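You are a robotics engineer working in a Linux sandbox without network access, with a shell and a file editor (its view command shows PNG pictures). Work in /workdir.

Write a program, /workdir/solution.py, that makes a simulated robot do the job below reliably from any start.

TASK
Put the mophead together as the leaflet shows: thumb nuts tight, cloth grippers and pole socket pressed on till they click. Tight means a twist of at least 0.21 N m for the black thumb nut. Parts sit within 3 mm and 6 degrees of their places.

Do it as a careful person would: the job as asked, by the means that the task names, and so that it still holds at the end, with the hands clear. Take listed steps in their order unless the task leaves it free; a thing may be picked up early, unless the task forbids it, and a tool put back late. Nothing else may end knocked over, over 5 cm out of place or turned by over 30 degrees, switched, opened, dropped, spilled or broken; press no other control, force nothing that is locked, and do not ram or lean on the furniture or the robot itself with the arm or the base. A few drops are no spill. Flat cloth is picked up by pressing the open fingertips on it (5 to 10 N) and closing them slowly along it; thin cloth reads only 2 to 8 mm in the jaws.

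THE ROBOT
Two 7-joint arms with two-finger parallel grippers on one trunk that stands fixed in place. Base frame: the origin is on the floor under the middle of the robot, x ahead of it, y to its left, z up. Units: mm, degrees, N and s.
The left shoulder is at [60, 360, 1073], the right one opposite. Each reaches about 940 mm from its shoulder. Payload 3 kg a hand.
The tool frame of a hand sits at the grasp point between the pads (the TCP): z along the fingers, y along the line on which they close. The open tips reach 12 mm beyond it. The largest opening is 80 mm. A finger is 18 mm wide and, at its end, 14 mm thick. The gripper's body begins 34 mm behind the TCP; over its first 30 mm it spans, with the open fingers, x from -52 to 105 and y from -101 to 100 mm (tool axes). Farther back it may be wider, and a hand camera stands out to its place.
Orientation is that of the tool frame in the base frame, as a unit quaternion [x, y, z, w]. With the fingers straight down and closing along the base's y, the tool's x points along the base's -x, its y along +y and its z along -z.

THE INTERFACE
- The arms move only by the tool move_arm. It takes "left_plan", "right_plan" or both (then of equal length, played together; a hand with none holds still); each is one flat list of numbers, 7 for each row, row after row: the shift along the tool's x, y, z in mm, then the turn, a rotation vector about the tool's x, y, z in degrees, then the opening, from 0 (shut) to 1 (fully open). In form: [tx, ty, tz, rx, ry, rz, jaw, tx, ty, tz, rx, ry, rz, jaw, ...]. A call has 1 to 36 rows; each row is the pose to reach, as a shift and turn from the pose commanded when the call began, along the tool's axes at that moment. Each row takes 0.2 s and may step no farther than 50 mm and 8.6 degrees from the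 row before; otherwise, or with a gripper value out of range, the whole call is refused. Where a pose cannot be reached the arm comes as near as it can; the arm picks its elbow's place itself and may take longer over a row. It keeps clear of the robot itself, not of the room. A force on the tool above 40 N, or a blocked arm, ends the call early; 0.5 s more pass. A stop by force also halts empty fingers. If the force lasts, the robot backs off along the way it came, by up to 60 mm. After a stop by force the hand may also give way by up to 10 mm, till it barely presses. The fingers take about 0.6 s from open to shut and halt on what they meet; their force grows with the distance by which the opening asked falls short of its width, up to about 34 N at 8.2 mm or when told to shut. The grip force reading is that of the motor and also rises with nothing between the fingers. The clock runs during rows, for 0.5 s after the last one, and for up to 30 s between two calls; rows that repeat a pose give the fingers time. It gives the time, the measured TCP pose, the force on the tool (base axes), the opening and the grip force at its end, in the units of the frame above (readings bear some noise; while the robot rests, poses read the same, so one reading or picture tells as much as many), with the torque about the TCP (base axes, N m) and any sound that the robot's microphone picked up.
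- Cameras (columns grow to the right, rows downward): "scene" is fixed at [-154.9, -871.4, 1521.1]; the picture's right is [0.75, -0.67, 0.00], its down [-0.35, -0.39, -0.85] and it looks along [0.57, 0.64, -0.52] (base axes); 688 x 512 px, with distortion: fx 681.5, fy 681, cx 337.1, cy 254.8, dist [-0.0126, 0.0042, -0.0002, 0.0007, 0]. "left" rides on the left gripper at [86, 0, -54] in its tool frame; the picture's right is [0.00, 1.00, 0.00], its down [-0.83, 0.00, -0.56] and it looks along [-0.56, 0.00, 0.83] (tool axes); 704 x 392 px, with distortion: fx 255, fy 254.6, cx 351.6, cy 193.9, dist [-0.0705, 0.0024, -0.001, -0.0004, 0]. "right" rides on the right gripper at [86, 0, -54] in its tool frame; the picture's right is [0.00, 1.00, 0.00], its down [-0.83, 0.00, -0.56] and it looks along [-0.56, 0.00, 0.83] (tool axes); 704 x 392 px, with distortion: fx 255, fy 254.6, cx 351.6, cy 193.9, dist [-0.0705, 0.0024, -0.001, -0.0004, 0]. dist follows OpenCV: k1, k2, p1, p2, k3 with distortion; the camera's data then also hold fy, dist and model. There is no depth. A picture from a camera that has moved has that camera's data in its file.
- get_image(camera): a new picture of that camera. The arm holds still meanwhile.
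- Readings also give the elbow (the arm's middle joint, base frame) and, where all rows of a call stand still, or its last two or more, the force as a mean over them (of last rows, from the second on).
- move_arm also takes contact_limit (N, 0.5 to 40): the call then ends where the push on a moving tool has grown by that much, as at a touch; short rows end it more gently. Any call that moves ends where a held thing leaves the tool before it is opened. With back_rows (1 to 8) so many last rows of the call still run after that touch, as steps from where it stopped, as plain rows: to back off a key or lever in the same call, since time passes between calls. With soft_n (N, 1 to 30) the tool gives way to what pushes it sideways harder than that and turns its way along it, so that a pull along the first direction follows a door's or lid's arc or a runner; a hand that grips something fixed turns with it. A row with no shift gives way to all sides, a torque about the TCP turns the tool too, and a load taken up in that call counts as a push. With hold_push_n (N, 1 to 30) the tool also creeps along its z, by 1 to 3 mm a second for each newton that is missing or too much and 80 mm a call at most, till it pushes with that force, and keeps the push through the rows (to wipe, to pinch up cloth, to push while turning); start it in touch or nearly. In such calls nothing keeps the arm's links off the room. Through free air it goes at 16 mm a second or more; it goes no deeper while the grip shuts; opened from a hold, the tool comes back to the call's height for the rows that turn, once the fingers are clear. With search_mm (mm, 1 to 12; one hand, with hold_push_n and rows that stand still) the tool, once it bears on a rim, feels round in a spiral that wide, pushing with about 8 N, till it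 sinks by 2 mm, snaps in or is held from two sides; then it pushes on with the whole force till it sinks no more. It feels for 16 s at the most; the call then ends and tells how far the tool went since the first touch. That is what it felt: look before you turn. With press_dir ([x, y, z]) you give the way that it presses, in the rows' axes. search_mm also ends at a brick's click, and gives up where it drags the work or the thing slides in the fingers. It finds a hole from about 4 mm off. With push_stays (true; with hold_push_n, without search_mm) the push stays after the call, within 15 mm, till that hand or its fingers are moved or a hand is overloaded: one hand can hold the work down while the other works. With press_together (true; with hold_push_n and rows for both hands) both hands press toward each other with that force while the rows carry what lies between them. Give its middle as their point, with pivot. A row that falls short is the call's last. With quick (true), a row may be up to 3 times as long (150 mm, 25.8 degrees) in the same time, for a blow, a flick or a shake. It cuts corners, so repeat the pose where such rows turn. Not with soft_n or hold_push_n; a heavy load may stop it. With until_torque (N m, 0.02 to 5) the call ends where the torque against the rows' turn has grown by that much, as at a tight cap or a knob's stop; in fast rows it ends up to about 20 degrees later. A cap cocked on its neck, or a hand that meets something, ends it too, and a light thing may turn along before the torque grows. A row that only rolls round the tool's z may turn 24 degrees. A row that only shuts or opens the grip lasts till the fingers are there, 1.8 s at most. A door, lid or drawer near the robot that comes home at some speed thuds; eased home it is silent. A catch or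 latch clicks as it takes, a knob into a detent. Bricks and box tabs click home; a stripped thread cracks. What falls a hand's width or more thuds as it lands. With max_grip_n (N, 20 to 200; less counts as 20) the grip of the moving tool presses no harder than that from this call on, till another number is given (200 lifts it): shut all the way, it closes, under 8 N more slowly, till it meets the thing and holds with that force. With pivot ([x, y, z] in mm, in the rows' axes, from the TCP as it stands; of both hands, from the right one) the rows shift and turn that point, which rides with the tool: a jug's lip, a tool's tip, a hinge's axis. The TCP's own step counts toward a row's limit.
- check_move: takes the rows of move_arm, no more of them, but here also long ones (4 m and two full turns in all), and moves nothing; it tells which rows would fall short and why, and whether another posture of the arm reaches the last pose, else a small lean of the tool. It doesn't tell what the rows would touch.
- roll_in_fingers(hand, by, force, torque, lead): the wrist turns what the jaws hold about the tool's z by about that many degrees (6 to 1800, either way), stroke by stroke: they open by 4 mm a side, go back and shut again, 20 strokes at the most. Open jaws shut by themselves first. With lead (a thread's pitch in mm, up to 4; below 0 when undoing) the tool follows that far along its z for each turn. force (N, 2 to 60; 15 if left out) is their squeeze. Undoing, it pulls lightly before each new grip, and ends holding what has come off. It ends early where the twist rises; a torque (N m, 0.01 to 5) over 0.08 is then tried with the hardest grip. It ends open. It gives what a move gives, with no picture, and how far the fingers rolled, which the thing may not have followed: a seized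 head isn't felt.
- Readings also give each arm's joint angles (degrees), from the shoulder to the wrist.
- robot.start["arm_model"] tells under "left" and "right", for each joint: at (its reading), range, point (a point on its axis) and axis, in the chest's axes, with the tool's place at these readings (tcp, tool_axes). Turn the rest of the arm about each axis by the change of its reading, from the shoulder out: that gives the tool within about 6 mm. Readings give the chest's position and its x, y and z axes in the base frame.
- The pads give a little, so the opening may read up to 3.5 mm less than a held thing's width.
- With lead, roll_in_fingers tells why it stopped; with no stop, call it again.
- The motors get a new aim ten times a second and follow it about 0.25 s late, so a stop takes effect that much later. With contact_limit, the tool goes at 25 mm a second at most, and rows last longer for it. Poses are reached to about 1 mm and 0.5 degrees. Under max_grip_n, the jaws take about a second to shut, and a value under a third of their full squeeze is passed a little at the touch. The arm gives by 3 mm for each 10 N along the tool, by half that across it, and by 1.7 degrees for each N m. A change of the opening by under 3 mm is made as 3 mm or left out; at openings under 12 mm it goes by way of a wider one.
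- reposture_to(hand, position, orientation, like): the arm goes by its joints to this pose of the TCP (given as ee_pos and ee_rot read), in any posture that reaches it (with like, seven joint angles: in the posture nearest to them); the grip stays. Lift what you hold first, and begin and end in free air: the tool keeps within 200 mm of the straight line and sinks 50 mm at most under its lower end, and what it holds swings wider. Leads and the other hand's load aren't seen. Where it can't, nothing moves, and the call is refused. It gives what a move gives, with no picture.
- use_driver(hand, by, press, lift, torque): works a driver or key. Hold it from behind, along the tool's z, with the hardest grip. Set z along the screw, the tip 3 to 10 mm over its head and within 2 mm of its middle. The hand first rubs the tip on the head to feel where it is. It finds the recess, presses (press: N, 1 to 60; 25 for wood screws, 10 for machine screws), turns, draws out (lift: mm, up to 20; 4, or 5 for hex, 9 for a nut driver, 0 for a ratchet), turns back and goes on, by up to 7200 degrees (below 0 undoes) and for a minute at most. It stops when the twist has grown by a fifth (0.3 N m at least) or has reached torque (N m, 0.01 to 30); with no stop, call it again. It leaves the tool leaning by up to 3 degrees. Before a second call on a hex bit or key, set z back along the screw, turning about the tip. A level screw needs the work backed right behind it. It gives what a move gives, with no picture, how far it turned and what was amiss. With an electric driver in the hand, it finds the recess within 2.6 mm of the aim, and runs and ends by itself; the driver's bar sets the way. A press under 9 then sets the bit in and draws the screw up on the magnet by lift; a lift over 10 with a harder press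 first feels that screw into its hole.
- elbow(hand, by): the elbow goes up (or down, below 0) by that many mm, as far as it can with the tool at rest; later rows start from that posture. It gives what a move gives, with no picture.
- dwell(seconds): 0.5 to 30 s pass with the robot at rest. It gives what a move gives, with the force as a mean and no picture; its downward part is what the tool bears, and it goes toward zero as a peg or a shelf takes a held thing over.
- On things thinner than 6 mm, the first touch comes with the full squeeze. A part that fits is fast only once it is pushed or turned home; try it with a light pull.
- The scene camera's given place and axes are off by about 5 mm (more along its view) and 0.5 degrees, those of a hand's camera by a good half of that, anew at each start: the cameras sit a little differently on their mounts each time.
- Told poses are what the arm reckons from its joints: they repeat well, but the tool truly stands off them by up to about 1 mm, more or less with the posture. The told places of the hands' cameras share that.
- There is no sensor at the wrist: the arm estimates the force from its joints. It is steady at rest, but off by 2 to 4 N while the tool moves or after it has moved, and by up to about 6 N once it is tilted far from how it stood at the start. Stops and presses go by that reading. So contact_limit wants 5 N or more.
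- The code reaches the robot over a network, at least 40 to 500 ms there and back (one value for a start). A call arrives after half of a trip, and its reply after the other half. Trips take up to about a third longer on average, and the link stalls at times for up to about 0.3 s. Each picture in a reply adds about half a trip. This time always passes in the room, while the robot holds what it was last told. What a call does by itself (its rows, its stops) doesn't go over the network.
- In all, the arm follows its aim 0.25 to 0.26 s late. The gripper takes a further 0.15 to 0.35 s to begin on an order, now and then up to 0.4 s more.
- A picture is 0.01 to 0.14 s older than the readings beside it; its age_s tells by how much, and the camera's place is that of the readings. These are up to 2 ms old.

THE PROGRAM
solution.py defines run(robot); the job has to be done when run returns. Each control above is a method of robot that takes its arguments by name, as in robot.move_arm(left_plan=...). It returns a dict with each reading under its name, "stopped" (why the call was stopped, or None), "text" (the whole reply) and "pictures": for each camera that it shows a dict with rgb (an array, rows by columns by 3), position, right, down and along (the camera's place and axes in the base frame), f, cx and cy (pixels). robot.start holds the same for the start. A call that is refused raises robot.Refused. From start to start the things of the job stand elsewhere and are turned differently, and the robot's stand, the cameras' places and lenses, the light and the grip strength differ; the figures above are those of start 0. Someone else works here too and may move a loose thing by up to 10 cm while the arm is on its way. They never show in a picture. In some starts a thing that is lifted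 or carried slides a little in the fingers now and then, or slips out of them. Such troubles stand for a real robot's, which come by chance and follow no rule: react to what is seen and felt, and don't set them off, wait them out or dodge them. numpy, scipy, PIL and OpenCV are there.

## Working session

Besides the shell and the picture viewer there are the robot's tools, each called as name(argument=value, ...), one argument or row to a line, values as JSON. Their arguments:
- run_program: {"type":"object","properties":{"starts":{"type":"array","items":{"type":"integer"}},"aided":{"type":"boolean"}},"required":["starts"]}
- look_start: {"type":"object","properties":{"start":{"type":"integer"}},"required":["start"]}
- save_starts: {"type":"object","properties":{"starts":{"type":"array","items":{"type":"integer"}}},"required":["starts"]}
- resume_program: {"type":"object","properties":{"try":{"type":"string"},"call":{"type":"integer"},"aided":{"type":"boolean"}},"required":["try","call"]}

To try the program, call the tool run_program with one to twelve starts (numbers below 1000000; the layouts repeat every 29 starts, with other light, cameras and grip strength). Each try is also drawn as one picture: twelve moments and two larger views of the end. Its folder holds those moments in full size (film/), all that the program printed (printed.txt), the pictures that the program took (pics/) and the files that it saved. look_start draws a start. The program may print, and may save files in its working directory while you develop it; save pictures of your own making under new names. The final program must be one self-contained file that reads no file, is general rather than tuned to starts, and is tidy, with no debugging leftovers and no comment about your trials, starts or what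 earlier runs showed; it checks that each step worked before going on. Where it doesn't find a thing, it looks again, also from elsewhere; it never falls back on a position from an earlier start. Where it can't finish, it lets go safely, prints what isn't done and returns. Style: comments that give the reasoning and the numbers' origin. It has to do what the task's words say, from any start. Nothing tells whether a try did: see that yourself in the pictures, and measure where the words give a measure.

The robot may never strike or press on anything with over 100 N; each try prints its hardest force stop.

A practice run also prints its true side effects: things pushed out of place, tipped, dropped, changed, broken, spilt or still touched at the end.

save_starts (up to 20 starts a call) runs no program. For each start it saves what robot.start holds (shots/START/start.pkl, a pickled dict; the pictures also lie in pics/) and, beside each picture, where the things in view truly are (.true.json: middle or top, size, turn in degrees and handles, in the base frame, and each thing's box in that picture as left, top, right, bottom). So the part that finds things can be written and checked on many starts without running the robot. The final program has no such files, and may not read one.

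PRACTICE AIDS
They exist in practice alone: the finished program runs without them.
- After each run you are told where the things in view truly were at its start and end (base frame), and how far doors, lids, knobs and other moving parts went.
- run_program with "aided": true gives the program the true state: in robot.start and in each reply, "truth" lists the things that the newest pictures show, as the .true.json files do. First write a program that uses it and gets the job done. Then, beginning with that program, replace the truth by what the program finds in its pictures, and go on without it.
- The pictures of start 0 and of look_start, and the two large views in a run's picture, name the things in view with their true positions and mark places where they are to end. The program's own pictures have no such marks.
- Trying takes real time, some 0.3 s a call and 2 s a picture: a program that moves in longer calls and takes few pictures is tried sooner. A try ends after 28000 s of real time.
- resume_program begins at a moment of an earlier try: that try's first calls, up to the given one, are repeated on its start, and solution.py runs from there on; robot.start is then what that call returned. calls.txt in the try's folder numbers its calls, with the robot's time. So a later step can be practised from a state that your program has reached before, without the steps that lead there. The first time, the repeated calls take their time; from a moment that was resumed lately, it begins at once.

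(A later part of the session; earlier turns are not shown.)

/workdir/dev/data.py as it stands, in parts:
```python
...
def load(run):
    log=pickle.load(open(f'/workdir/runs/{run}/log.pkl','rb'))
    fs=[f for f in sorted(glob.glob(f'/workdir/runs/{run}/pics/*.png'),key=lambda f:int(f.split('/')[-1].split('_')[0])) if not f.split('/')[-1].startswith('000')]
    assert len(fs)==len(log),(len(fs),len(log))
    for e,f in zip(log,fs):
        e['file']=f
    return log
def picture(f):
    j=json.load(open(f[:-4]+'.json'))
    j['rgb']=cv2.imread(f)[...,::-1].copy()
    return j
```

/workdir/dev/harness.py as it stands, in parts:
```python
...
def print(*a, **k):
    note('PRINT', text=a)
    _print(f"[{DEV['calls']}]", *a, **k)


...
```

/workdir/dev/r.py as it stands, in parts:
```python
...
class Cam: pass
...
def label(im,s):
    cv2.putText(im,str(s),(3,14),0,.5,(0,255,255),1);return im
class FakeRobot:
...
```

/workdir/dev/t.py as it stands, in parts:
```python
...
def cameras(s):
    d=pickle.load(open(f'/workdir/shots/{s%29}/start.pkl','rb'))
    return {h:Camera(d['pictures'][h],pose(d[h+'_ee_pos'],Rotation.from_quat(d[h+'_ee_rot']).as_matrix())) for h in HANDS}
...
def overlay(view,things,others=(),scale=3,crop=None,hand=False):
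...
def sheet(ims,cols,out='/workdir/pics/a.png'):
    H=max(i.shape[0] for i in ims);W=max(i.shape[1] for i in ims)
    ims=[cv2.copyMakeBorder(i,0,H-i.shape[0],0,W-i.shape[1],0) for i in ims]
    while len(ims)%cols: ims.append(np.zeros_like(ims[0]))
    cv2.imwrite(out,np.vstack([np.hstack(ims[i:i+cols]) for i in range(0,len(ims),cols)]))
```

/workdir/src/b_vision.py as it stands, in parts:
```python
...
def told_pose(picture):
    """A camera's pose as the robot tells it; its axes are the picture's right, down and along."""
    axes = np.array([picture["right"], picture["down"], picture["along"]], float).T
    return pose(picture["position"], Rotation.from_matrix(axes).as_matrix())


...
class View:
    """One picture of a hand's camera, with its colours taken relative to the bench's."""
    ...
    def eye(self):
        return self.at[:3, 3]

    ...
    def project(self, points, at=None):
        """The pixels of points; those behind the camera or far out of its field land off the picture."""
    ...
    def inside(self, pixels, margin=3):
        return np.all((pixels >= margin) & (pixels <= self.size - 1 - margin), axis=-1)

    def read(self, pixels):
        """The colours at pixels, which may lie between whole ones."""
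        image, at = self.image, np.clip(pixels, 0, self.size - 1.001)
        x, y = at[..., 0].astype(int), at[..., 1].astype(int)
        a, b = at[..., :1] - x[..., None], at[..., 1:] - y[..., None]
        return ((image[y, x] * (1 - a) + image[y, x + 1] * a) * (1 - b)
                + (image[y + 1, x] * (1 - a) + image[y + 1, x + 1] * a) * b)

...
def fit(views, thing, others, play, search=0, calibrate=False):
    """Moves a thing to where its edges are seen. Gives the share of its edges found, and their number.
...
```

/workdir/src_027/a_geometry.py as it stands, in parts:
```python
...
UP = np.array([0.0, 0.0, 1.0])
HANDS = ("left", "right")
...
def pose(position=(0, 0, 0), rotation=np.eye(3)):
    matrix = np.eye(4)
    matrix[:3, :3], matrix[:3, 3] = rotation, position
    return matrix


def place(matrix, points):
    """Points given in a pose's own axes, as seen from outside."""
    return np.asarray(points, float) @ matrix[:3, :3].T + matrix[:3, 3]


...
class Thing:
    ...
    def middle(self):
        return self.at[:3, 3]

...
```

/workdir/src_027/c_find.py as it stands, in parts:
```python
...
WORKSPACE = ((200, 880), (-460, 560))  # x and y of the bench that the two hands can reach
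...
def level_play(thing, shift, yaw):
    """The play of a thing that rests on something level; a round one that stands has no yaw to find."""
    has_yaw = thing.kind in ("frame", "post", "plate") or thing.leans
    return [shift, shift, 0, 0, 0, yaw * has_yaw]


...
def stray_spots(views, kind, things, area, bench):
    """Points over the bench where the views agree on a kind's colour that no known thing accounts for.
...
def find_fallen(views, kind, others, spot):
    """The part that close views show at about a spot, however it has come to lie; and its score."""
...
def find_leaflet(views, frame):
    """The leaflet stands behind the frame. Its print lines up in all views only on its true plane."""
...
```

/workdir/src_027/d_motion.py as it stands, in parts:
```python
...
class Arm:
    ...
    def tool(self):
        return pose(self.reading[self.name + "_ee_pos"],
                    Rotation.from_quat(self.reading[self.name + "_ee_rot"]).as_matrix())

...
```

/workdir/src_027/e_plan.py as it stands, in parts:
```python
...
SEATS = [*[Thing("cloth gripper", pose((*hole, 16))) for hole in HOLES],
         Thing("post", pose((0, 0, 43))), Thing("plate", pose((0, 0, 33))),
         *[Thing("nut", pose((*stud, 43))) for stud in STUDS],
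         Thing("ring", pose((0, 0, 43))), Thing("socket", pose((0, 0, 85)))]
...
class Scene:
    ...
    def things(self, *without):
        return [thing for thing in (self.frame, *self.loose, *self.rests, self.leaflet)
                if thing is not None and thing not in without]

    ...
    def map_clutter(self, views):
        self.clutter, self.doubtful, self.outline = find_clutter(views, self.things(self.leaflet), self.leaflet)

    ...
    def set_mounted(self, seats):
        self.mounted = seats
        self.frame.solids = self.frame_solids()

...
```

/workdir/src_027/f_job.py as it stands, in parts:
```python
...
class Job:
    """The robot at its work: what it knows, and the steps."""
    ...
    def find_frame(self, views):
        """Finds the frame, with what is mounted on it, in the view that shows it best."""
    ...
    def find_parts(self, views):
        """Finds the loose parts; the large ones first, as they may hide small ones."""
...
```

run_program(
  starts=[1038,1039,1040,1041,1042,1043,1018,1019,1020,1021,1022,1026],
  aided=false,
)

```text
start 1038: the program ran to its end; ended at 995 s after 583 calls; force stops 0; side effects: none; picture: runs/027_start1038/film.png
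truly, at the start (base frame, mm): mop frame middle [495.0, 69.0, 764.0], turned -92.0 degrees; swivel post middle [383.0, 226.0, 768.0], turned -167.0 degrees; keeper plate middle [378.0, 110.0, 756.0], turned -68.0 degrees; yellow marker ring middle [457.0, -106.0, 746.0], turned 47.0 degrees; pole socket middle [370.0, -18.0, 754.0], turned 55.0 degrees; black thumb nut middle [288.0, 72.0, 746.0], turned 177.0 degrees; black thumb nut middle [606.0, 157.0, 746.0], turned -36.0 degrees; cloth gripper middle [456.0, 337.0, 748.0], turned 138.0 degrees; cloth gripper middle [603.0, 50.0, 748.0], turned -25.0 degrees; cloth gripper middle [362.0, 363.0, 748.0], turned -172.0 degrees; cloth gripper middle [301.0, -140.0, 748.0], turned 0.0 degrees; new filter middle [550.0, 390.0, 770.0], turned -90.0 degrees; mophead leaflet middle [743.0, 52.0, 873.0], turned -91.0 degrees; vacuum motor unit middle [630.0, 500.0, 808.0], turned -90.0 degrees; scrap tray middle [660.0, 355.0, 755.0], turned -90.0 degrees; crevice nozzle middle [780.0, 320.0, 762.0], turned -90.0 degrees
truly, at the end (base frame, mm): mop frame middle [497.0, 76.0, 764.0], turned -92.0 degrees; keeper plate middle [497.0, 76.0, 773.0], turned -93.0 degrees; yellow marker ring middle [498.0, 76.0, 783.0], turned 30.0 degrees; pole socket middle [498.0, 76.0, 825.0], turned -47.0 degrees; black thumb nut middle [495.0, 28.0, 783.0], turned -176.0 degrees; black thumb nut middle [499.0, 124.0, 783.0], turned -118.0 degrees; cloth gripper middle [527.0, 178.0, 756.0], turned 91.0 degrees; cloth gripper middle [519.0, -28.0, 756.0], turned -120.0 degrees; cloth gripper middle [475.0, 180.0, 756.0], turned 141.0 degrees; cloth gripper middle [467.0, -26.0, 756.0], turned 57.0 degrees; vacuum motor unit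 middle [630.0, 500.0, 808.0], turned -90.0 degrees; new filter middle [550.0, 390.0, 770.0], turned -90.0 degrees; clogged filter middle [700.0, 590.0, 770.0], turned -90.0 degrees; scrap tray middle [660.0, 355.0, 755.0], turned -90.0 degrees
The mophead is put together.

start 1039: the program ran to its end; ended at 1086 s after 535 calls; force stops 1, the hardest at 40 N; side effects: none; picture: runs/027_start1039/film.png
truly, at the start (base frame, mm): mop frame middle [532.0, 143.0, 764.0], turned -98.0 degrees; swivel post middle [419.0, 288.0, 768.0], turned 147.0 degrees; keeper plate middle [412.0, 53.0, 756.0], turned -79.0 degrees; yellow marker ring middle [361.0, 154.0, 746.0], turned -7.0 degrees; pole socket middle [544.0, -48.0, 754.0], turned 151.0 degrees; black thumb nut middle [510.0, 372.0, 746.0], turned 165.0 degrees; black thumb nut middle [630.0, 72.0, 746.0], turned -178.0 degrees; cloth gripper middle [632.0, 195.0, 748.0], turned -79.0 degrees; cloth gripper middle [401.0, -72.0, 748.0], turned -169.0 degrees; cloth gripper middle [352.0, 392.0, 748.0], turned -16.0 degrees; cloth gripper middle [333.0, 225.0, 748.0], turned 47.0 degrees; new filter middle [600.0, 440.0, 770.0], turned -90.0 degrees; scrap tray middle [710.0, 405.0, 755.0], turned -90.0 degrees; vacuum motor unit middle [680.0, 550.0, 808.0], turned -90.0 degrees; crevice nozzle middle [830.0, 370.0, 762.0], turned -90.0 degrees; foam sleeve middle [830.0, 440.0, 762.0], turned -90.0 degrees
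truly, at the end (base frame, mm): mop frame middle [532.0, 143.0, 764.0], turned -98.0 degrees; swivel post middle [532.0, 142.0, 783.0], turned 82.0 degrees; keeper plate middle [448.0, 88.0, 752.0], turned -90.0 degrees; yellow marker ring middle [361.0, 154.0, 746.0], turned -7.0 degrees; pole socket middle [544.0, -48.0, 754.0], turned 151.0 degrees; black thumb nut middle [510.0, 372.0, 746.0], turned 165.0 degrees; black thumb nut middle [630.0, 72.0, 746.0], turned -178.0 degrees; cloth gripper middle [544.0, 37.0, 756.0], turned -117.0 degrees; cloth gripper middle [492.0, 44.0, 756.0], turned -131.0 degrees; cloth gripper middle [520.0, 248.0, 756.0], turned 37.0 degrees; cloth gripper middle [572.0, 241.0, 756.0], turned -6.0 degrees; new filter middle [600.0, 440.0, 770.0], turned -90.0 degrees; vacuum motor unit middle [680.0, 550.0, 808.0], turned -90.0 degrees; dosing cup middle [605.0, 745.0, 768.0], turned -90.0 degrees; scrap tray middle [710.0, 405.0, 755.0], turned -90.0 degrees
Looking again: the plate slipped out of the left hand.
Looking again: no hand can get at the plate.
Looking again: no hand can get at the plate.
Looking again: no hand can get at the plate.
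Looking again: no hand can get at the plate.
Looking again: no hand can get at the plate.
Looking again: no hand can get at the plate.
Looking again: no loose plate is to be seen.
Looking again: no hand can get at the plate.
Looking again: no hand can get at the plate.
Not done: plate, nut, nut, ring, socket

start 1040: the program ran to its end; ended at 1015 s after 601 calls; force stops 0; side effects: none; picture: runs/027_start1040/film.png
truly, at the start (base frame, mm): mop frame middle [526.0, -77.0, 764.0], turned -84.0 degrees; swivel post middle [535.0, 116.0, 768.0], turned -6.0 degrees; keeper plate middle [383.0, 25.0, 756.0], turned -95.0 degrees; yellow marker ring middle [661.0, -173.0, 746.0], turned -173.0 degrees; pole socket middle [377.0, -153.0, 754.0], turned 87.0 degrees; black thumb nut middle [644.0, 118.0, 746.0], turned -147.0 degrees; black thumb nut middle [637.0, -66.0, 746.0], turned 91.0 degrees; cloth gripper middle [429.0, -176.0, 748.0], turned 3.0 degrees; cloth gripper middle [359.0, 164.0, 748.0], turned 88.0 degrees; cloth gripper middle [394.0, -236.0, 748.0], turned -97.0 degrees; cloth gripper middle [648.0, -120.0, 748.0], turned 30.0 degrees; new filter middle [600.0, 290.0, 770.0], turned -90.0 degrees; scrap tray middle [710.0, 255.0, 755.0], turned -90.0 degrees; vacuum motor unit middle [680.0, 400.0, 808.0], turned -90.0 degrees; crevice nozzle middle [830.0, 220.0, 762.0], turned -90.0 degrees; foam sleeve middle [830.0, 290.0, 762.0], turned -90.0 degrees
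truly, at the end (base frame, mm): mop frame middle [528.0, -80.0, 764.0], turned -85.0 degrees; swivel post middle [528.0, -80.0, 783.0], turned -85.0 degrees; keeper plate middle [528.0, -81.0, 773.0], turned -85.0 degrees; yellow marker ring middle [528.0, -81.0, 783.0], turned -91.0 degrees; pole socket middle [529.0, -80.0, 825.0], turned -70.0 degrees; black thumb nut middle [523.0, -33.0, 783.0], turned 78.0 degrees; black thumb nut middle [532.0, -128.0, 783.0], turned 122.0 degrees; cloth gripper middle [563.0, -181.0, 756.0], turned 54.0 degrees; cloth gripper middle [544.0, 25.0, 756.0], turned 108.0 degrees; cloth gripper middle [511.0, -185.0, 756.0], turned -105.0 degrees; cloth gripper middle [492.0, 20.0, 756.0], turned 64.0 degrees; dosing cup middle [605.0, 595.0, 768.0], turned -90.0 degrees; vacuum motor unit middle [680.0, 400.0, 808.0], turned -90.0 degrees; new filter middle [600.0, 290.0, 770.0], turned -90.0 degrees; clogged filter middle [750.0, 490.0, 770.0], turned -90.0 degrees
The mophead is put together.

start 1041: the program ran to its end; ended at 891 s after 424 calls; force stops 0; side effects: none; picture: runs/027_start1041/film.png
truly, at the start (base frame, mm): mop frame middle [486.0, 61.0, 764.0], turned -91.0 degrees; swivel post middle [428.0, -124.0, 768.0], turned -71.0 degrees; keeper plate middle [330.0, -8.0, 756.0], turned -85.0 degrees; yellow marker ring middle [268.0, -163.0, 746.0], turned 22.0 degrees; pole socket middle [591.0, 26.0, 754.0], turned 10.0 degrees; black thumb nut middle [286.0, -107.0, 746.0], turned -68.0 degrees; black thumb nut middle [611.0, 83.0, 746.0], turned -164.0 degrees; cloth gripper middle [543.0, 247.0, 748.0], turned 111.0 degrees; cloth gripper middle [392.0, 364.0, 748.0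], turned 26.0 degrees; cloth gripper middle [580.0, 186.0, 748.0], turned 41.0 degrees; cloth gripper middle [265.0, -5.0, 748.0], turned 159.0 degrees; new filter middle [550.0, 390.0, 770.0], turned -90.0 degrees; vacuum motor unit middle [630.0, 500.0, 808.0], turned -90.0 degrees; wooden rest middle [330.0, -8.0, 746.0], turned -85.0 degrees; mophead leaflet middle [750.0, 42.0, 873.0], turned -88.0 degrees; scrap tray middle [660.0, 355.0, 755.0], turned -90.0 degrees
truly, at the end (base frame, mm): mop frame middle [486.0, 61.0, 764.0], turned -91.0 degrees; swivel post middle [413.0, 116.0, 759.0], turned -82.0 degrees; keeper plate middle [330.0, -8.0, 756.0], turned -85.0 degrees; yellow marker ring middle [268.0, -163.0, 746.0], turned 22.0 degrees; pole socket middle [591.0, 26.0, 754.0], turned 10.0 degrees; black thumb nut middle [286.0, -107.0, 746.0], turned -68.0 degrees; black thumb nut middle [611.0, 83.0, 746.0], turned -164.0 degrees; cloth gripper middle [514.0, 163.0, 756.0], turned 111.0 degrees; cloth gripper middle [462.0, 164.0, 756.0], turned 40.0 degrees; cloth gripper middle [511.0, -43.0, 756.0], turned -64.0 degrees; cloth gripper middle [459.0, -42.0, 756.0], turned 32.0 degrees; new filter middle [550.0, 390.0, 770.0], turned -90.0 degrees; clogged filter middle [700.0, 590.0, 770.0], turned -90.0 degrees; scrap tray middle [660.0, 355.0, 755.0], turned -90.0 degrees
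Looking again: the post slipped out of the right hand.
Looking again: the post slipped out of the left hand.
Looking again: no hand can get at the post.
Looking again: no hand can get at the post.
Looking again: no hand can get at the post.
Looking again: no hand can get at the post.
Looking again: no hand can get at the post.
Looking again: no hand can get at the post.
Looking again: no hand can get at the post.
Looking again: no hand can get at the post.
Not done: post, plate, nut, nut, ring, socket

start 1042: the program ran to its end; ended at 1024 s after 560 calls; force stops 0; side effects: none; picture: runs/027_start1042/film.png
truly, at the start (base frame, mm): mop frame middle [586.0, -75.0, 764.0], turned -87.0 degrees; swivel post middle [515.0, 135.0, 768.0], turned -174.0 degrees; keeper plate middle [456.0, -38.0, 756.0], turned -114.0 degrees; yellow marker ring middle [469.0, -148.0, 746.0], turned -123.0 degrees; pole socket middle [393.0, -162.0, 754.0], turned -61.0 degrees; black thumb nut middle [573.0, 207.0, 746.0], turned -26.0 degrees; black thumb nut middle [688.0, -10.0, 746.0], turned -46.0 degrees; cloth gripper middle [429.0, 92.0, 748.0], turned -60.0 degrees; cloth gripper middle [660.0, 129.0, 748.0], turned -30.0 degrees; cloth gripper middle [503.0, 212.0, 748.0], turned 17.0 degrees; cloth gripper middle [468.0, -207.0, 748.0], turned 97.0 degrees; new filter middle [650.0, 290.0, 770.0], turned -90.0 degrees; scrap tray middle [760.0, 255.0, 755.0], turned -90.0 degrees; mophead leaflet middle [844.0, -66.0, 873.0], turned -89.0 degrees; vacuum motor unit middle [730.0, 400.0, 808.0], turned -90.0 degrees; wooden rest middle [456.0, -38.0, 746.0], turned -114.0 degrees
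truly, at the end (base frame, mm): mop frame middle [586.0, -75.0, 764.0], turned -87.0 degrees; swivel post middle [587.0, -74.0, 783.0], turned 92.0 degrees; keeper plate middle [586.0, -74.0, 773.0], turned -87.0 degrees; yellow marker ring middle [587.0, -74.0, 783.0], turned -91.0 degrees; pole socket middle [587.0, -74.0, 825.0], turned -88.0 degrees; black thumb nut middle [584.0, -27.0, 783.0], turned 2.0 degrees; black thumb nut middle [588.0, -122.0, 783.0], turned 42.0 degrees; cloth gripper middle [565.0, -179.0, 756.0], turned -87.0 degrees; cloth gripper middle [608.0, 30.0, 756.0], turned -43.0 degrees; cloth gripper middle [556.0, 27.0, 756.0], turned 49.0 degrees; cloth gripper middle [617.0, -176.0, 756.0], turned 54.0 degrees; dosing cup middle [655.0, 595.0, 768.0], turned -90.0 degrees; vacuum motor unit middle [730.0, 400.0, 808.0], turned -90.0 degrees; new filter middle [650.0, 290.0, 770.0], turned -90.0 degrees
The mophead is put together.

start 1043: the program ran to its end; ended at 1556 s after 915 calls; force stops 0; side effects: none; picture: runs/027_start1043/film.png
truly, at the start (base frame, mm): mop frame middle [476.0, -37.0, 764.0], turned -90.0 degrees; swivel post middle [599.0, 135.0, 768.0], turned -99.0 degrees; keeper plate middle [356.0, -132.0, 756.0], turned -112.0 degrees; yellow marker ring middle [360.0, -32.0, 746.0], turned -180.0 degrees; pole socket middle [313.0, -254.0, 754.0], turned -42.0 degrees; black thumb nut middle [609.0, -54.0, 746.0], turned 36.0 degrees; black thumb nut middle [585.0, -220.0, 746.0], turned 3.0 degrees; cloth gripper middle [570.0, 44.0, 748.0], turned -56.0 degrees; cloth gripper middle [371.0, 105.0, 748.0], turned -86.0 degrees; cloth gripper middle [311.0, 120.0, 748.0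], turned -21.0 degrees; cloth gripper middle [477.0, -220.0, 748.0], turned 67.0 degrees; new filter middle [550.0, 290.0, 770.0], turned -90.0 degrees; wooden rest middle [356.0, -132.0, 746.0], turned -112.0 degrees; mophead leaflet middle [763.0, -61.0, 873.0], turned -87.0 degrees; scrap tray middle [660.0, 255.0, 755.0], turned -90.0 degrees; crevice nozzle middle [780.0, 220.0, 762.0], turned -90.0 degrees
truly, at the end (base frame, mm): mop frame middle [475.0, -38.0, 764.0], turned -90.0 degrees; swivel post middle [475.0, -38.0, 783.0], turned -90.0 degrees; keeper plate middle [407.0, -40.0, 752.0], turned -91.0 degrees; yellow marker ring middle [360.0, -32.0, 746.0], turned -180.0 degrees; pole socket middle [313.0, -254.0, 754.0], turned -42.0 degrees; black thumb nut middle [609.0, -54.0, 746.0], turned 36.0 degrees; black thumb nut middle [585.0, -220.0, 746.0], turned 3.0 degrees; cloth gripper middle [500.0, 65.0, 756.0], turned 20.0 degrees; cloth gripper middle [450.0, -141.0, 756.0], turned -160.0 degrees; cloth gripper middle [448.0, 65.0, 756.0], turned 10.0 degrees; cloth gripper middle [502.0, -141.0, 756.0], turned 82.0 degrees; dosing cup middle [555.0, 595.0, 768.0], turned -90.0 degrees; vacuum motor unit middle [630.0, 400.0, 808.0], turned -90.0 degrees; new filter middle [550.0, 290.0, 770.0], turned -90.0 degrees; clogged filter middle [700.0, 490.0, 770.0], turned -90.0 degrees; peg board middle [710.0, 605.0, 765.0], turned -90.0 degrees
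Looking again: the plate slipped out of the right hand.
Looking again: no loose plate is to be seen.
Looking again: no loose plate is to be seen.
Looking again: no loose plate is to be seen.
Looking again: no loose plate is to be seen.
Looking again: no loose plate is to be seen.
Looking again: no loose plate is to be seen.
Looking again: no loose plate is to be seen.
Looking again: no loose plate is to be seen.
Looking again: no loose plate is to be seen.
Not done: plate, nut, nut, ring, socket

start 1018: the program ran to its end; ended at 1085 s after 638 calls; force stops 0; side effects: none; picture: runs/027_start1018/film.png
truly, at the start (base frame, mm): mop frame middle [590.0, 5.0, 764.0], turned -90.0 degrees; swivel post middle [683.0, 176.0, 768.0], turned 98.0 degrees; keeper plate middle [479.0, -18.0, 756.0], turned -90.0 degrees; yellow marker ring middle [497.0, -129.0, 746.0], turned -80.0 degrees; pole socket middle [695.0, -24.0, 754.0], turned -38.0 degrees; black thumb nut middle [609.0, 183.0, 746.0], turned -99.0 degrees; black thumb nut middle [446.0, -206.0, 746.0], turned -21.0 degrees; cloth gripper middle [391.0, 84.0, 748.0], turned 97.0 degrees; cloth gripper middle [520.0, 221.0, 748.0], turned 171.0 degrees; cloth gripper middle [384.0, -80.0, 748.0], turned -149.0 degrees; cloth gripper middle [518.0, -184.0, 748.0], turned 35.0 degrees; new filter middle [650.0, 340.0, 770.0], turned -90.0 degrees; wooden rest middle [479.0, -18.0, 746.0], turned -90.0 degrees; scrap tray middle [760.0, 305.0, 755.0], turned -90.0 degrees; vacuum motor unit middle [730.0, 450.0, 808.0], turned -90.0 degrees; mophead leaflet middle [844.0, 10.0, 873.0], turned -90.0 degrees
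truly, at the end (base frame, mm): mop frame middle [586.0, 10.0, 764.0], turned -91.0 degrees; swivel post middle [586.0, 10.0, 783.0], turned 89.0 degrees; keeper plate middle [586.0, 9.0, 773.0], turned -92.0 degrees; yellow marker ring middle [587.0, 10.0, 783.0], turned -54.0 degrees; pole socket middle [587.0, 10.0, 825.0], turned 9.0 degrees; black thumb nut middle [587.0, 58.0, 783.0], turned -76.0 degrees; black thumb nut middle [585.0, -38.0, 783.0], turned 18.0 degrees; cloth gripper middle [562.0, 113.0, 756.0], turned 141.0 degrees; cloth gripper middle [614.0, 112.0, 756.0], turned 139.0 degrees; cloth gripper middle [557.0, -93.0, 756.0], turned 171.0 degrees; cloth gripper middle [609.0, -94.0, 756.0], turned 19.0 degrees; dosing cup middle [655.0, 645.0, 768.0], turned -90.0 degrees; new filter middle [650.0, 340.0, 770.0], turned -90.0 degrees; vacuum motor unit middle [730.0, 450.0, 808.0], turned -90.0 degrees
Looking again: the socket is not where it was seen.
The mophead is put together.

start 1019: the program ran to its end; ended at 1470 s after 744 calls; force stops 0; side effects: none; picture: runs/027_start1019/film.png
truly, at the start (base frame, mm): mop frame middle [558.0, 35.0, 764.0], turned 97.0 degrees; swivel post middle [331.0, 240.0, 768.0], turned 94.0 degrees; keeper plate middle [400.0, 38.0, 756.0], turned -88.0 degrees; yellow marker ring middle [409.0, -97.0, 746.0], turned 11.0 degrees; pole socket middle [573.0, -158.0, 754.0], turned -79.0 degrees; black thumb nut middle [430.0, 256.0, 746.0], turned 126.0 degrees; black thumb nut middle [337.0, -91.0, 746.0], turned -9.0 degrees; cloth gripper middle [430.0, 356.0, 748.0], turned 26.0 degrees; cloth gripper middle [629.0, 230.0, 748.0], turned -143.0 degrees; cloth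 gripper middle [529.0, 214.0, 748.0], turned 120.0 degrees; cloth gripper middle [328.0, -1.0, 748.0], turned -124.0 degrees; new filter middle [600.0, 390.0, 770.0], turned -90.0 degrees; wooden rest middle [400.0, 38.0, 746.0], turned -88.0 degrees; mophead leaflet middle [778.0, 30.0, 873.0], turned -90.0 degrees; scrap tray middle [710.0, 355.0, 755.0], turned -90.0 degrees; vacuum motor unit middle [680.0, 500.0, 808.0], turned -90.0 degrees
truly, at the end (base frame, mm): mop frame middle [557.0, 33.0, 764.0], turned 96.0 degrees; keeper plate middle [557.0, 33.0, 773.0], turned -85.0 degrees; yellow marker ring middle [558.0, 33.0, 783.0], turned 11.0 degrees; pole socket middle [558.0, 33.0, 825.0], turned -87.0 degrees; black thumb nut middle [553.0, 81.0, 783.0], turned 111.0 degrees; black thumb nut middle [562.0, -14.0, 783.0], turned -40.0 degrees; cloth gripper middle [573.0, 139.0, 756.0], turned 2.0 degrees; cloth gripper middle [521.0, 133.0, 756.0], turned -126.0 degrees; cloth gripper middle [542.0, -72.0, 756.0], turned 52.0 degrees; cloth gripper middle [594.0, -66.0, 756.0], turned 176.0 degrees; new filter middle [600.0, 390.0, 770.0], turned -90.0 degrees; vacuum motor unit middle [680.0, 500.0, 808.0], turned -90.0 degrees; dosing cup middle [605.0, 695.0, 768.0], turned -90.0 degrees; clogged filter middle [750.0, 590.0, 770.0], turned -90.0 degrees
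Looking again: the cloth gripper has slid in the jaws.
Looking again: the left hand does not reach [440. 220. 967.].
Looking again: the cloth gripper is not where it was seen.
Looking again: the post has slid in the jaws.
Looking again: the left hand does not reach [440. 220. 967.].
Looking again: the plate has slid in the jaws.
The mophead is put together.

start 1020: the program ran to its end; ended at 1128 s after 592 calls; force stops 0; side effects: none; picture: runs/027_start1020/film.png
truly, at the start (base frame, mm): mop frame middle [530.0, -65.0, 764.0], turned -84.0 degrees; swivel post middle [528.0, 208.0, 768.0], turned -44.0 degrees; keeper plate middle [416.0, -119.0, 756.0], turned -98.0 degrees; yellow marker ring middle [331.0, -115.0, 746.0], turned -34.0 degrees; pole socket middle [458.0, -301.0, 754.0], turned -153.0 degrees; black thumb nut middle [427.0, 6.0, 746.0], turned 104.0 degrees; black thumb nut middle [334.0, 32.0, 746.0], turned 6.0 degrees; cloth gripper middle [591.0, 116.0, 748.0], turned -18.0 degrees; cloth gripper middle [395.0, 190.0, 748.0], turned 95.0 degrees; cloth gripper middle [631.0, 19.0, 748.0], turned 130.0 degrees; cloth gripper middle [337.0, -203.0, 748.0], turned -92.0 degrees; new filter middle [600.0, 240.0, 770.0], turned -90.0 degrees; scrap tray middle [710.0, 205.0, 755.0], turned -90.0 degrees; vacuum motor unit middle [680.0, 350.0, 808.0], turned -90.0 degrees; crevice nozzle middle [830.0, 170.0, 762.0], turned -90.0 degrees; foam sleeve middle [830.0, 240.0, 762.0], turned -90.0 degrees
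truly, at the end (base frame, mm): mop frame middle [529.0, -64.0, 764.0], turned -85.0 degrees; swivel post middle [530.0, -64.0, 783.0], turned -85.0 degrees; keeper plate middle [529.0, -64.0, 773.0], turned -84.0 degrees; yellow marker ring middle [530.0, -63.0, 783.0], turned -58.0 degrees; pole socket middle [530.0, -64.0, 825.0], turned -175.0 degrees; black thumb nut middle [534.0, -112.0, 783.0], turned 151.0 degrees; black thumb nut middle [525.0, -17.0, 783.0], turned -25.0 degrees; cloth gripper middle [494.0, 36.0, 756.0], turned 47.0 degrees; cloth gripper middle [546.0, 41.0, 756.0], turned 100.0 degrees; cloth gripper middle [565.0, -164.0, 756.0], turned -165.0 degrees; cloth gripper middle [513.0, -169.0, 756.0], turned -41.0 degrees; vacuum motor unit middle [680.0, 350.0, 808.0], turned -90.0 degrees; new filter middle [600.0, 240.0, 770.0], turned -90.0 degrees; clogged filter middle [750.0, 440.0, 770.0], turned -90.0 degrees
The mophead is put together.

start 1021: the program ran to its end; ended at 1213 s after 564 calls; force stops 0; side effects: none; picture: runs/027_start1021/film.png
truly, at the start (base frame, mm): mop frame middle [643.0, -85.0, 764.0], turned 90.0 degrees; swivel post middle [622.0, 174.0, 768.0], turned -51.0 degrees; keeper plate middle [460.0, -45.0, 756.0], turned -90.0 degrees; yellow marker ring middle [474.0, 90.0, 746.0], turned 4.0 degrees; pole socket middle [508.0, -233.0, 754.0], turned -49.0 degrees; black thumb nut middle [616.0, 107.0, 746.0], turned -15.0 degrees; black thumb nut middle [525.0, 84.0, 746.0], turned 58.0 degrees; cloth gripper middle [549.0, -96.0, 748.0], turned 44.0 degrees; cloth gripper middle [479.0, -143.0, 748.0], turned 73.0 degrees; cloth gripper middle [430.0, -231.0,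 748.0], turned 27.0 degrees; cloth gripper middle [518.0, 26.0, 748.0], turned -25.0 degrees; new filter middle [650.0, 290.0, 770.0], turned -90.0 degrees; wooden rest middle [460.0, -45.0, 746.0], turned -90.0 degrees; scrap tray middle [760.0, 255.0, 755.0], turned -90.0 degrees; vacuum motor unit middle [730.0, 400.0, 808.0], turned -90.0 degrees; mophead leaflet middle [837.0, -39.0, 873.0], turned -88.0 degrees
truly, at the end (base frame, mm): mop frame middle [645.0, -76.0, 764.0], turned 87.0 degrees; swivel post middle [645.0, -76.0, 783.0], turned -93.0 degrees; keeper plate middle [645.0, -76.0, 773.0], turned -92.0 degrees; yellow marker ring middle [644.0, -76.0, 783.0], turned 62.0 degrees; pole socket middle [645.0, -75.0, 825.0], turned -33.0 degrees; black thumb nut middle [647.0, -28.0, 783.0], turned 35.0 degrees; black thumb nut middle [643.0, -124.0, 783.0], turned 123.0 degrees; cloth gripper middle [666.0, -180.0, 756.0], turned 90.0 degrees; cloth gripper middle [614.0, -178.0, 756.0], turned 26.0 degrees; cloth gripper middle [624.0, 28.0, 756.0], turned 9.0 degrees; cloth gripper middle [676.0, 25.0, 756.0], turned -56.0 degrees; dosing cup middle [655.0, 595.0, 768.0], turned -90.0 degrees; vacuum motor unit middle [730.0, 400.0, 808.0], turned -90.0 degrees; new filter middle [650.0, 290.0, 770.0], turned -90.0 degrees
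The mophead is put together.

start 1022: the program ran to its end; ended at 1039 s after 609 calls; force stops 0; side effects: none; picture: runs/027_start1022/film.png
truly, at the start (base frame, mm): mop frame middle [630.0, -4.0, 764.0], turned -88.0 degrees; swivel post middle [494.0, 118.0, 768.0], turned -97.0 degrees; keeper plate middle [481.0, -40.0, 756.0], turned -119.0 degrees; yellow marker ring middle [598.0, -208.0, 746.0], turned 96.0 degrees; pole socket middle [738.0, -187.0, 754.0], turned -21.0 degrees; black thumb nut middle [439.0, 118.0, 746.0], turned 101.0 degrees; black thumb nut middle [468.0, -173.0, 746.0], turned -112.0 degrees; cloth gripper middle [738.0, -47.0, 748.0], turned -1.0 degrees; cloth gripper middle [734.0, 163.0, 748.0], turned 60.0 degrees; cloth gripper middle [504.0, 308.0, 748.0], turned 55.0 degrees; cloth gripper middle [735.0, 30.0, 748.0], turned -168.0 degrees; new filter middle [700.0, 340.0, 770.0], turned -90.0 degrees; wooden rest middle [481.0, -40.0, 746.0], turned -119.0 degrees; vacuum motor unit middle [780.0, 450.0, 808.0], turned -90.0 degrees; mophead leaflet middle [896.0, 3.0, 873.0], turned -88.0 degrees; scrap tray middle [810.0, 305.0, 755.0], turned -90.0 degrees
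truly, at the end (base frame, mm): mop frame middle [632.0, -3.0, 764.0], turned -88.0 degrees; keeper plate middle [632.0, -3.0, 773.0], turned -88.0 degrees; yellow marker ring middle [632.0, -2.0, 783.0], turned 173.0 degrees; pole socket middle [632.0, -2.0, 825.0], turned -24.0 degrees; black thumb nut middle [630.0, 45.0, 783.0], turned 51.0 degrees; black thumb nut middle [633.0, -51.0, 783.0], turned -71.0 degrees; cloth gripper middle [661.0, -105.0, 756.0], turned 121.0 degrees; cloth gripper middle [655.0, 100.0, 756.0], turned -43.0 degrees; cloth gripper middle [603.0, 99.0, 756.0], turned 59.0 degrees; cloth gripper middle [609.0, -107.0, 756.0], turned -136.0 degrees; dosing cup middle [705.0, 645.0, 768.0], turned -90.0 degrees; new filter middle [700.0, 340.0, 770.0], turned -90.0 degrees
Looking again: the jaws closed to 0.0 mm where the cloth gripper was.
The mophead is put together.

start 1026: the program ran to its end; ended at 1405 s after 716 calls; force stops 0; side effects: none; picture: runs/027_start1026/film.png
truly, at the start (base frame, mm): mop frame middle [514.0, -97.0, 764.0], turned -98.0 degrees; swivel post middle [505.0, 88.0, 768.0], turned 77.0 degrees; keeper plate middle [399.0, -91.0, 756.0], turned -89.0 degrees; yellow marker ring middle [614.0, -284.0, 746.0], turned 25.0 degrees; pole socket middle [647.0, -76.0, 754.0], turned 85.0 degrees; black thumb nut middle [647.0, 33.0, 746.0], turned -171.0 degrees; black thumb nut middle [330.0, -142.0, 746.0], turned 155.0 degrees; cloth gripper middle [339.0, -88.0, 748.0], turned 120.0 degrees; cloth gripper middle [338.0, 5.0, 748.0], turned 154.0 degrees; cloth gripper middle [372.0, 73.0, 748.0], turned 77.0 degrees; cloth gripper middle [411.0, -292.0, 748.0], turned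 149.0 degrees; new filter middle [600.0, 240.0, 770.0], turned -90.0 degrees; scrap tray middle [710.0, 205.0, 755.0], turned -90.0 degrees; vacuum motor unit middle [680.0, 350.0, 808.0], turned -90.0 degrees; crevice nozzle middle [830.0, 170.0, 762.0], turned -90.0 degrees; foam sleeve middle [830.0, 240.0, 762.0], turned -90.0 degrees
truly, at the end (base frame, mm): mop frame middle [519.0, -99.0, 764.0], turned -98.0 degrees; keeper plate middle [520.0, -100.0, 773.0], turned -98.0 degrees; yellow marker ring middle [520.0, -100.0, 783.0], turned 77.0 degrees; pole socket middle [520.0, -100.0, 824.0], turned 75.0 degrees; black thumb nut middle [526.0, -52.0, 783.0], turned 109.0 degrees; black thumb nut middle [513.0, -147.0, 783.0], turned 150.0 degrees; cloth gripper middle [508.0, 6.0, 756.0], turned -34.0 degrees; cloth gripper middle [479.0, -197.0, 756.0], turned 88.0 degrees; cloth gripper middle [560.0, -1.0, 756.0], turned 82.0 degrees; cloth gripper middle [531.0, -205.0, 756.0], turned 171.0 degrees; dosing cup middle [605.0, 545.0, 768.0], turned -90.0 degrees; vacuum motor unit middle [680.0, 350.0, 808.0], turned -90.0 degrees; new filter middle [600.0, 240.0, 770.0], turned -90.0 degrees; clogged filter middle [750.0, 440.0, 770.0], turned -90.0 degrees
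Looking again: the cloth gripper slipped out of the left hand.
Looking again: the cloth gripper is not where it was seen.
Looking again: the socket slipped out of the right hand.
Looking again: the socket slipped out of the right hand.
The mophead is put together.
```

```bash
cd /workdir && for r in 1039 1041 1043; do ls runs/027_start$r/pics | grep png | tail -14 | tr '\n' ' '; echo; done; head -5 runs/027_start1039/calls.txt | cut -c1-250; grep -n "left the tool\|passed its limit" runs/027_start10{39,41,43}/calls.txt | cut -c1-300
```

```text
547_left.png 549_right.png 553_left.png 556_left.png 561_right.png 565_left.png 567_right.png 569_left.png 571_left.png 573_left.png 575_right.png 579_right.png 583_right.png 587_left.png 
430_left.png 432_right.png 436_left.png 439_left.png 444_right.png 448_left.png 450_right.png 452_left.png 454_left.png 456_left.png 458_right.png 463_right.png 466_right.png 470_left.png 
912_left.png 916_right.png 919_right.png 922_right.png 929_right.png 940_right.png 945_right.png 948_right.png 951_right.png 954_right.png 963_right.png 968_right.png 971_right.png 975_left.png 
1 1.8 s move_arm
2 2.1 s get_image
3 4.3 s move_arm
4 4.6 s get_image
5 7.0 s move_arm
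```

```bash
cd /workdir && cat > dev/v13.py <<'EOF'
exec(open('/workdir/dev/r.py').read())
# crops around a point in the last pictures of a run that show it
import json
ims=[]
for a in sys.argv[1:]:
    run,x,y=a.split(':');d=sorted(glob.glob(f'/workdir/runs/*{run}'))[-1];p=np.array([float(x),float(y),752]);got=[]
    for f in sorted(glob.glob(d+'/pics/*.png'),key=lambda f:-int(f.split('/')[-1].split('_')[0]))[:30]:
        pic=picture(f);c=Cam();c.seat=np.linalg.inv(np.eye(4))@pose((86,0,-54));c.error=np.eye(4)
        v=View(pic,c,80);dist=np.linalg.norm(v.eye-p);q=v.project(p)
        if dist<230 and v.inside(q,60) and len(got)<3:
            h=int(100*255/dist*.8);q=q.astype(int);im=cv2.imread(f)
            im=cv2.copyMakeBorder(im,200,200,200,200,0)[q[1]+200-h:q[1]+200+h,q[0]+200-h:q[0]+200+h][::-1,::-1]
            got.append(label(cv2.resize(im,(400,400),interpolation=cv2.INTER_CUBIC),run+' '+f.split('/')[-1]))
    ims+=got+[np.zeros((400,400,3),np.uint8)]*(3-len(got))
sheet(ims,3)
EOF
python dev/v13.py start1039:448:88 start1041:413:116 start1043:407:-40
```

```text
(no output)
```

View /workdir/pics/a.png

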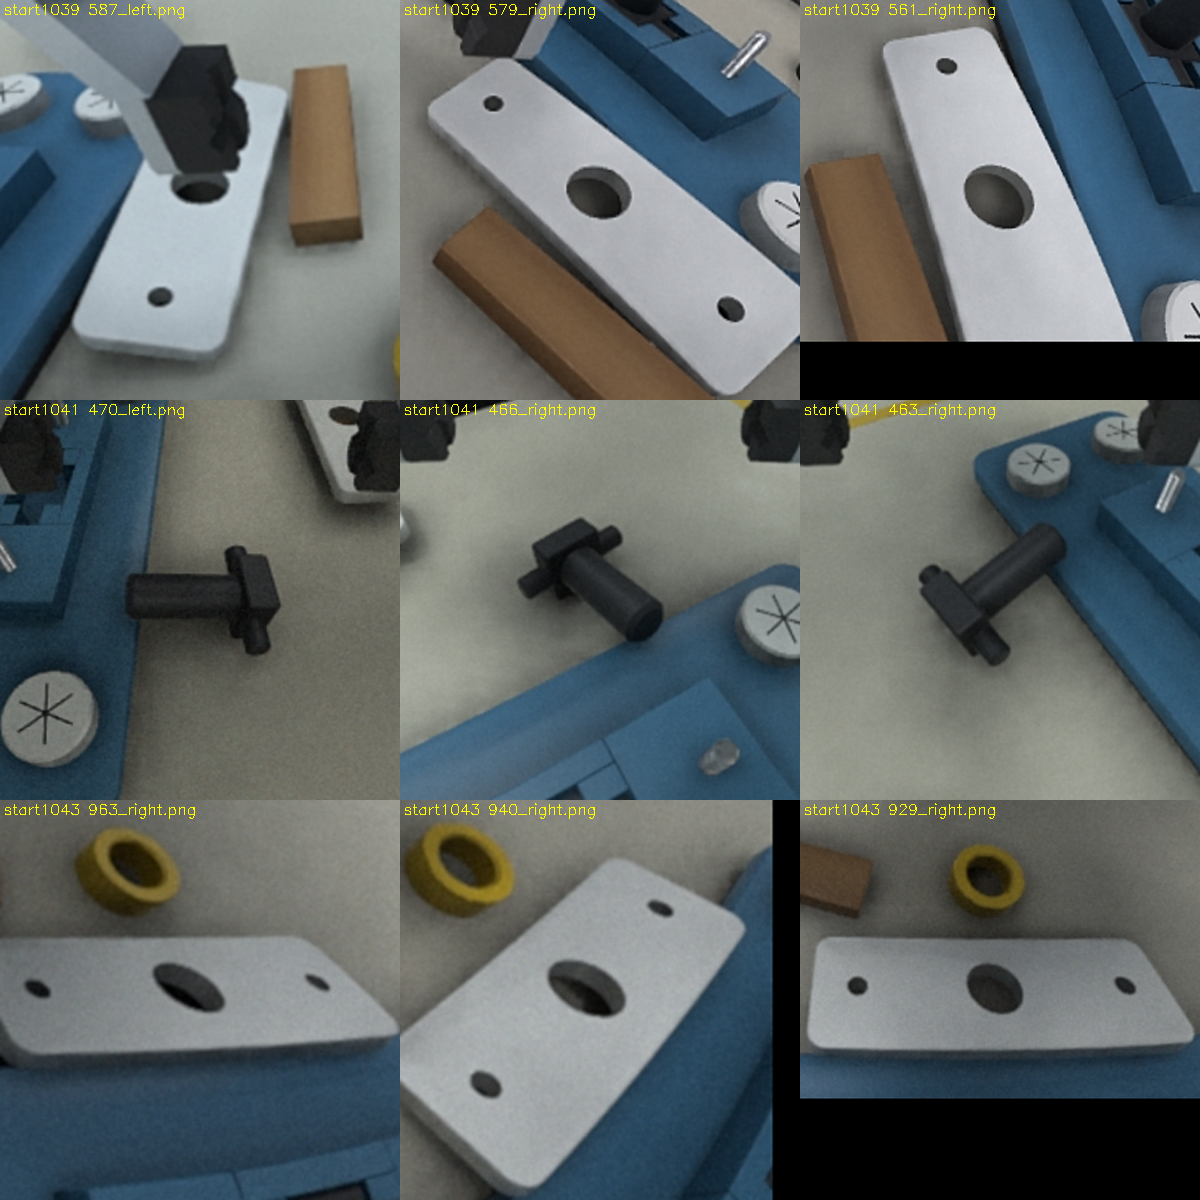

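```bash
cd /workdir && for r in 1039 1041 1043 1019; do echo $r $(wc -l < runs/027_start$r/calls.txt); ls runs/027_start$r/pics | grep png | sed 's/_left.png/l/; s/_right.png/r/' | sort -n | sed -n '44,84p' | tr '\n' ' '; echo; done; sed -n '225,262p' runs/027_start1043/calls.txt | tr '\n' ';'; cat runs/027_start1043/printed.txt | head -3; cat dev/data.py
```

```text
1039 535
184l 187l 192l 194l 201l 204l 216l 222l 227l 229l 237l 240l 250l 253l 255l 262l 265l 277l 280r 282l 284l 286l 288r 293l 296l 300r 304r 307r 312l 317l 319r 321l 323l 325l 327r 332l 335l 339r 344l 346r 348l 
1041 424
193r 203l 206r 208l 210l 212l 215r 220r 223r 227l 232r 249l 258l 260r 262l 265l 267l 269r 274l 277l 281r 286l 288r 290l 292l 294l 296r 301r 304r 308l 313l 315r 317l 319l 321l 323r 328l 332r 336l 341l 343r 
1043 915
189r 194l 206l 210l 215l 220r 234l 236r 238l 241l 243l 245r 250r 253r 257l 261l 264l 268l 272l 275l 279l 282l 285l 290r 295r 298r 303l 307l 309r 312l 314l 316l 318r 323l 326l 330r 333r 338l 342r 345r 348r 
1019 744
176l 183l 186l 190l 193r 195l 197l 199l 201r 206l 215l 220l 222l 228l 231l 238l 241l 249l 255l 257l 262l 264l 271l 276r 286r 291r 295l 297r 299l 302l 304l 306r 322l 324r 326l 329l 331l 333r 338l 349l 354l 
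225 340.1 s move_arm;226 340.2 s get_image;227 340.3 s check_move;228 343.6 s move_arm;229 343.7 s get_image;230 343.8 s check_move;231 347.2 s move_arm;232 350.6 s move_arm;233 350.6 s get_image;234 354.6 s check_move;235 357.1 s move_arm;236 357.2 s get_image;237 357.3 s check_move;238 360.7 s move_arm;239 360.7 s get_image;240 360.8 s check_move;241 360.9 s check_move;242 364.3 s move_arm;243 364.3 s get_image;244 368.4 s check_move;245 371.7 s move_arm;246 371.8 s get_image;247 371.9 s check_move;248 375.3 s move_arm;249 375.3 s get_image;250 380.6 s move_arm;251 380.6 s check_move;252 383.8 s move_arm;253 383.9 s get_image;254 387.7 s check_move;255 388.7 s move_arm;256 390.8 s move_arm;257 391.8 s move_arm;258 391.9 s get_image;259 392.0 s check_move;260 395.4 s move_arm;261 395.4 s get_image;262 400.6 s move_arm;Looking again: the plate slipped out of the right hand.
Looking again: no loose plate is to be seen.
Looking again: no loose plate is to be seen.
import pickle,glob,json,cv2,numpy as np
from scipy.spatial.transform import Rotation as Rot
def load(run):
    log=pickle.load(open(f'/workdir/runs/{run}/log.pkl','rb'))
    fs=[f for f in sorted(glob.glob(f'/workdir/runs/{run}/pics/*.png'),key=lambda f:int(f.split('/')[-1].split('_')[0])) if not f.split('/')[-1].startswith('000')]
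    assert len(fs)==len(log),(len(fs),len(log))
    for e,f in zip(log,fs):
        e['file']=f
    return log
def picture(f):
    j=json.load(open(f[:-4]+'.json'))
    j['rgb']=cv2.imread(f)[...,::-1].copy()
    return j
```

```bash
cd /workdir && cat > dev/w.py <<'EOF'
exec(open('/workdir/dev/r.py').read())
def bare_run(run):
    d=sorted(glob.glob(f'/workdir/runs/*{run}'))[-1];C=cameras(0)
    fs=[f for f in sorted(glob.glob(d+'/pics/*.png'),key=lambda f:int(f.split('/')[-1].split('_')[0])) if not f.split('/')[-1].startswith('000')]
    def view(i,w=80):
        v=View(picture(fs[i]),C[fs[i].split('_')[-1][:-4]],w);v.name=fs[i].split('/')[-1];return v
    V=[view(i) for i in range(14)]
    job=Job(FakeRobot(0));job.find_frame(V[:6]);fr=job.scene.frame
    for k,h in enumerate(HANDS):
        fit([v for v in V[:6] if v.camera is C[h]]+V[6+4*k:10+4*k],fr,[],level_play(fr,10,5),search=20,calibrate=True)
    job.scene.leaflet=find_leaflet(V,fr);job.find_parts(V[:6])
    sv=[i for i,f in enumerate(fs) if np.abs(place(told_pose(json.load(open(f[:-4]+'.json')))@np.linalg.inv(C['left'].seat),[0,0,0])-(440,220,967)).max()<4]
    return job,view,sv,fs
EOF
cat > /tmp/w1.py <<'EOF'
exec(open('/workdir/dev/w.py').read())
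job,view,sv,fs=bare_run('start1043');sc=job.scene
print(sv,len(fs))
i=sv[1];V=[view(j,0 if fs[j].endswith('right.png') else 38) for j in range(i,i+6)]
sc.set_mounted(SEATS[:5]);job.find_frame(V);job.find_parts(V);sc.map_clutter(V)
print([(p.kind,p.middle.round()) for p in sc.loose])
for s,spot in itertools.islice(stray_spots(V,'plate',sc.things(),WORKSPACE,sc.outline),10): print(round(s,2),spot.round())
C=[view(j) for j in range(i+6,sv[2])]
print([v.tool[:3,3].round() for v in C])
for k in range(0,6,3):
    close=C[k:k+3];spot=close[0].tool[:3,3]-UP*72
    area=[(m-70,m+70) for m in spot[:2]]
    for s,sp in itertools.islice(stray_spots(close,'plate',sc.things(),area,sc.outline),2):
        t=time.time();score,p=find_fallen(close,'plate',sc.things(),sp);print(k,round(s,2),sp.round(),score,p and (p.middle.round(),p.tilt),time.time()-t)
sheet([label(overlay(v,[],scale=1),v.name) for v in V[:2]+C[:4]],2)
EOF
python /tmp/w1.py
```

```text
[0, 46, 67, 88, 108, 132, 156, 177, 197, 215] 236
[('socket', array([ 313., -255.,  754.])), ('ring', array([360., -32., 746.])), ('nut', array([ 586., -221.,  746.])), ('nut', array([609., -54., 746.]))]
0.79 [630. 420. 771.]
0.78 [406. -33. 767.]
0.7 [547. 289. 774.]
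0.57 [803. 441. 778.]
0.49 [ 412. -155.  771.]
0.42 [415.  92. 772.]
0.41 [688. 478. 762.]
0.4 [ 283. -211.  770.]
0.38 [506. 427. 769.]
0.37 [552. 535. 773.]
[array([ 409., -151.,  842.]), array([ 409., -151.,  842.]), array([ 409., -151.,  842.]), array([ 328., -142.,  853.]), array([ 327., -142.,  853.]), array([ 328., -143.,  853.]), array([ 283., -211.,  842.]), array([ 282., -210.,  842.]), array([ 283., -211.,  843.]), array([272., -81., 848.]), array([273., -82., 847.]), array([272., -81., 848.]), array([569., -11., 840.]), array([569., -12., 839.]), array([569., -11., 838.])]
0 0.79 [405. -97. 765.] 0.23581162601136524 (array([404., -93., 758.]), np.float64(15.357426768747517)) 2.2395734786987305
0 0.3 [ 414. -188.  768.] 0.02646052835350505 (array([ 412., -181.,  765.]), np.float64(5.736217715206273e-08)) 2.1596109867095947
3 0.74 [384. -89. 766.] 0.14215466085760084 (array([395., -84., 764.]), np.float64(8.52405198267182)) 2.2303802967071533
3 0.31 [ 289. -104.  765.] 0.018850245182256458 (array([286., -96., 764.]), np.float64(7.4272852552409825)) 2.114414691925049
```

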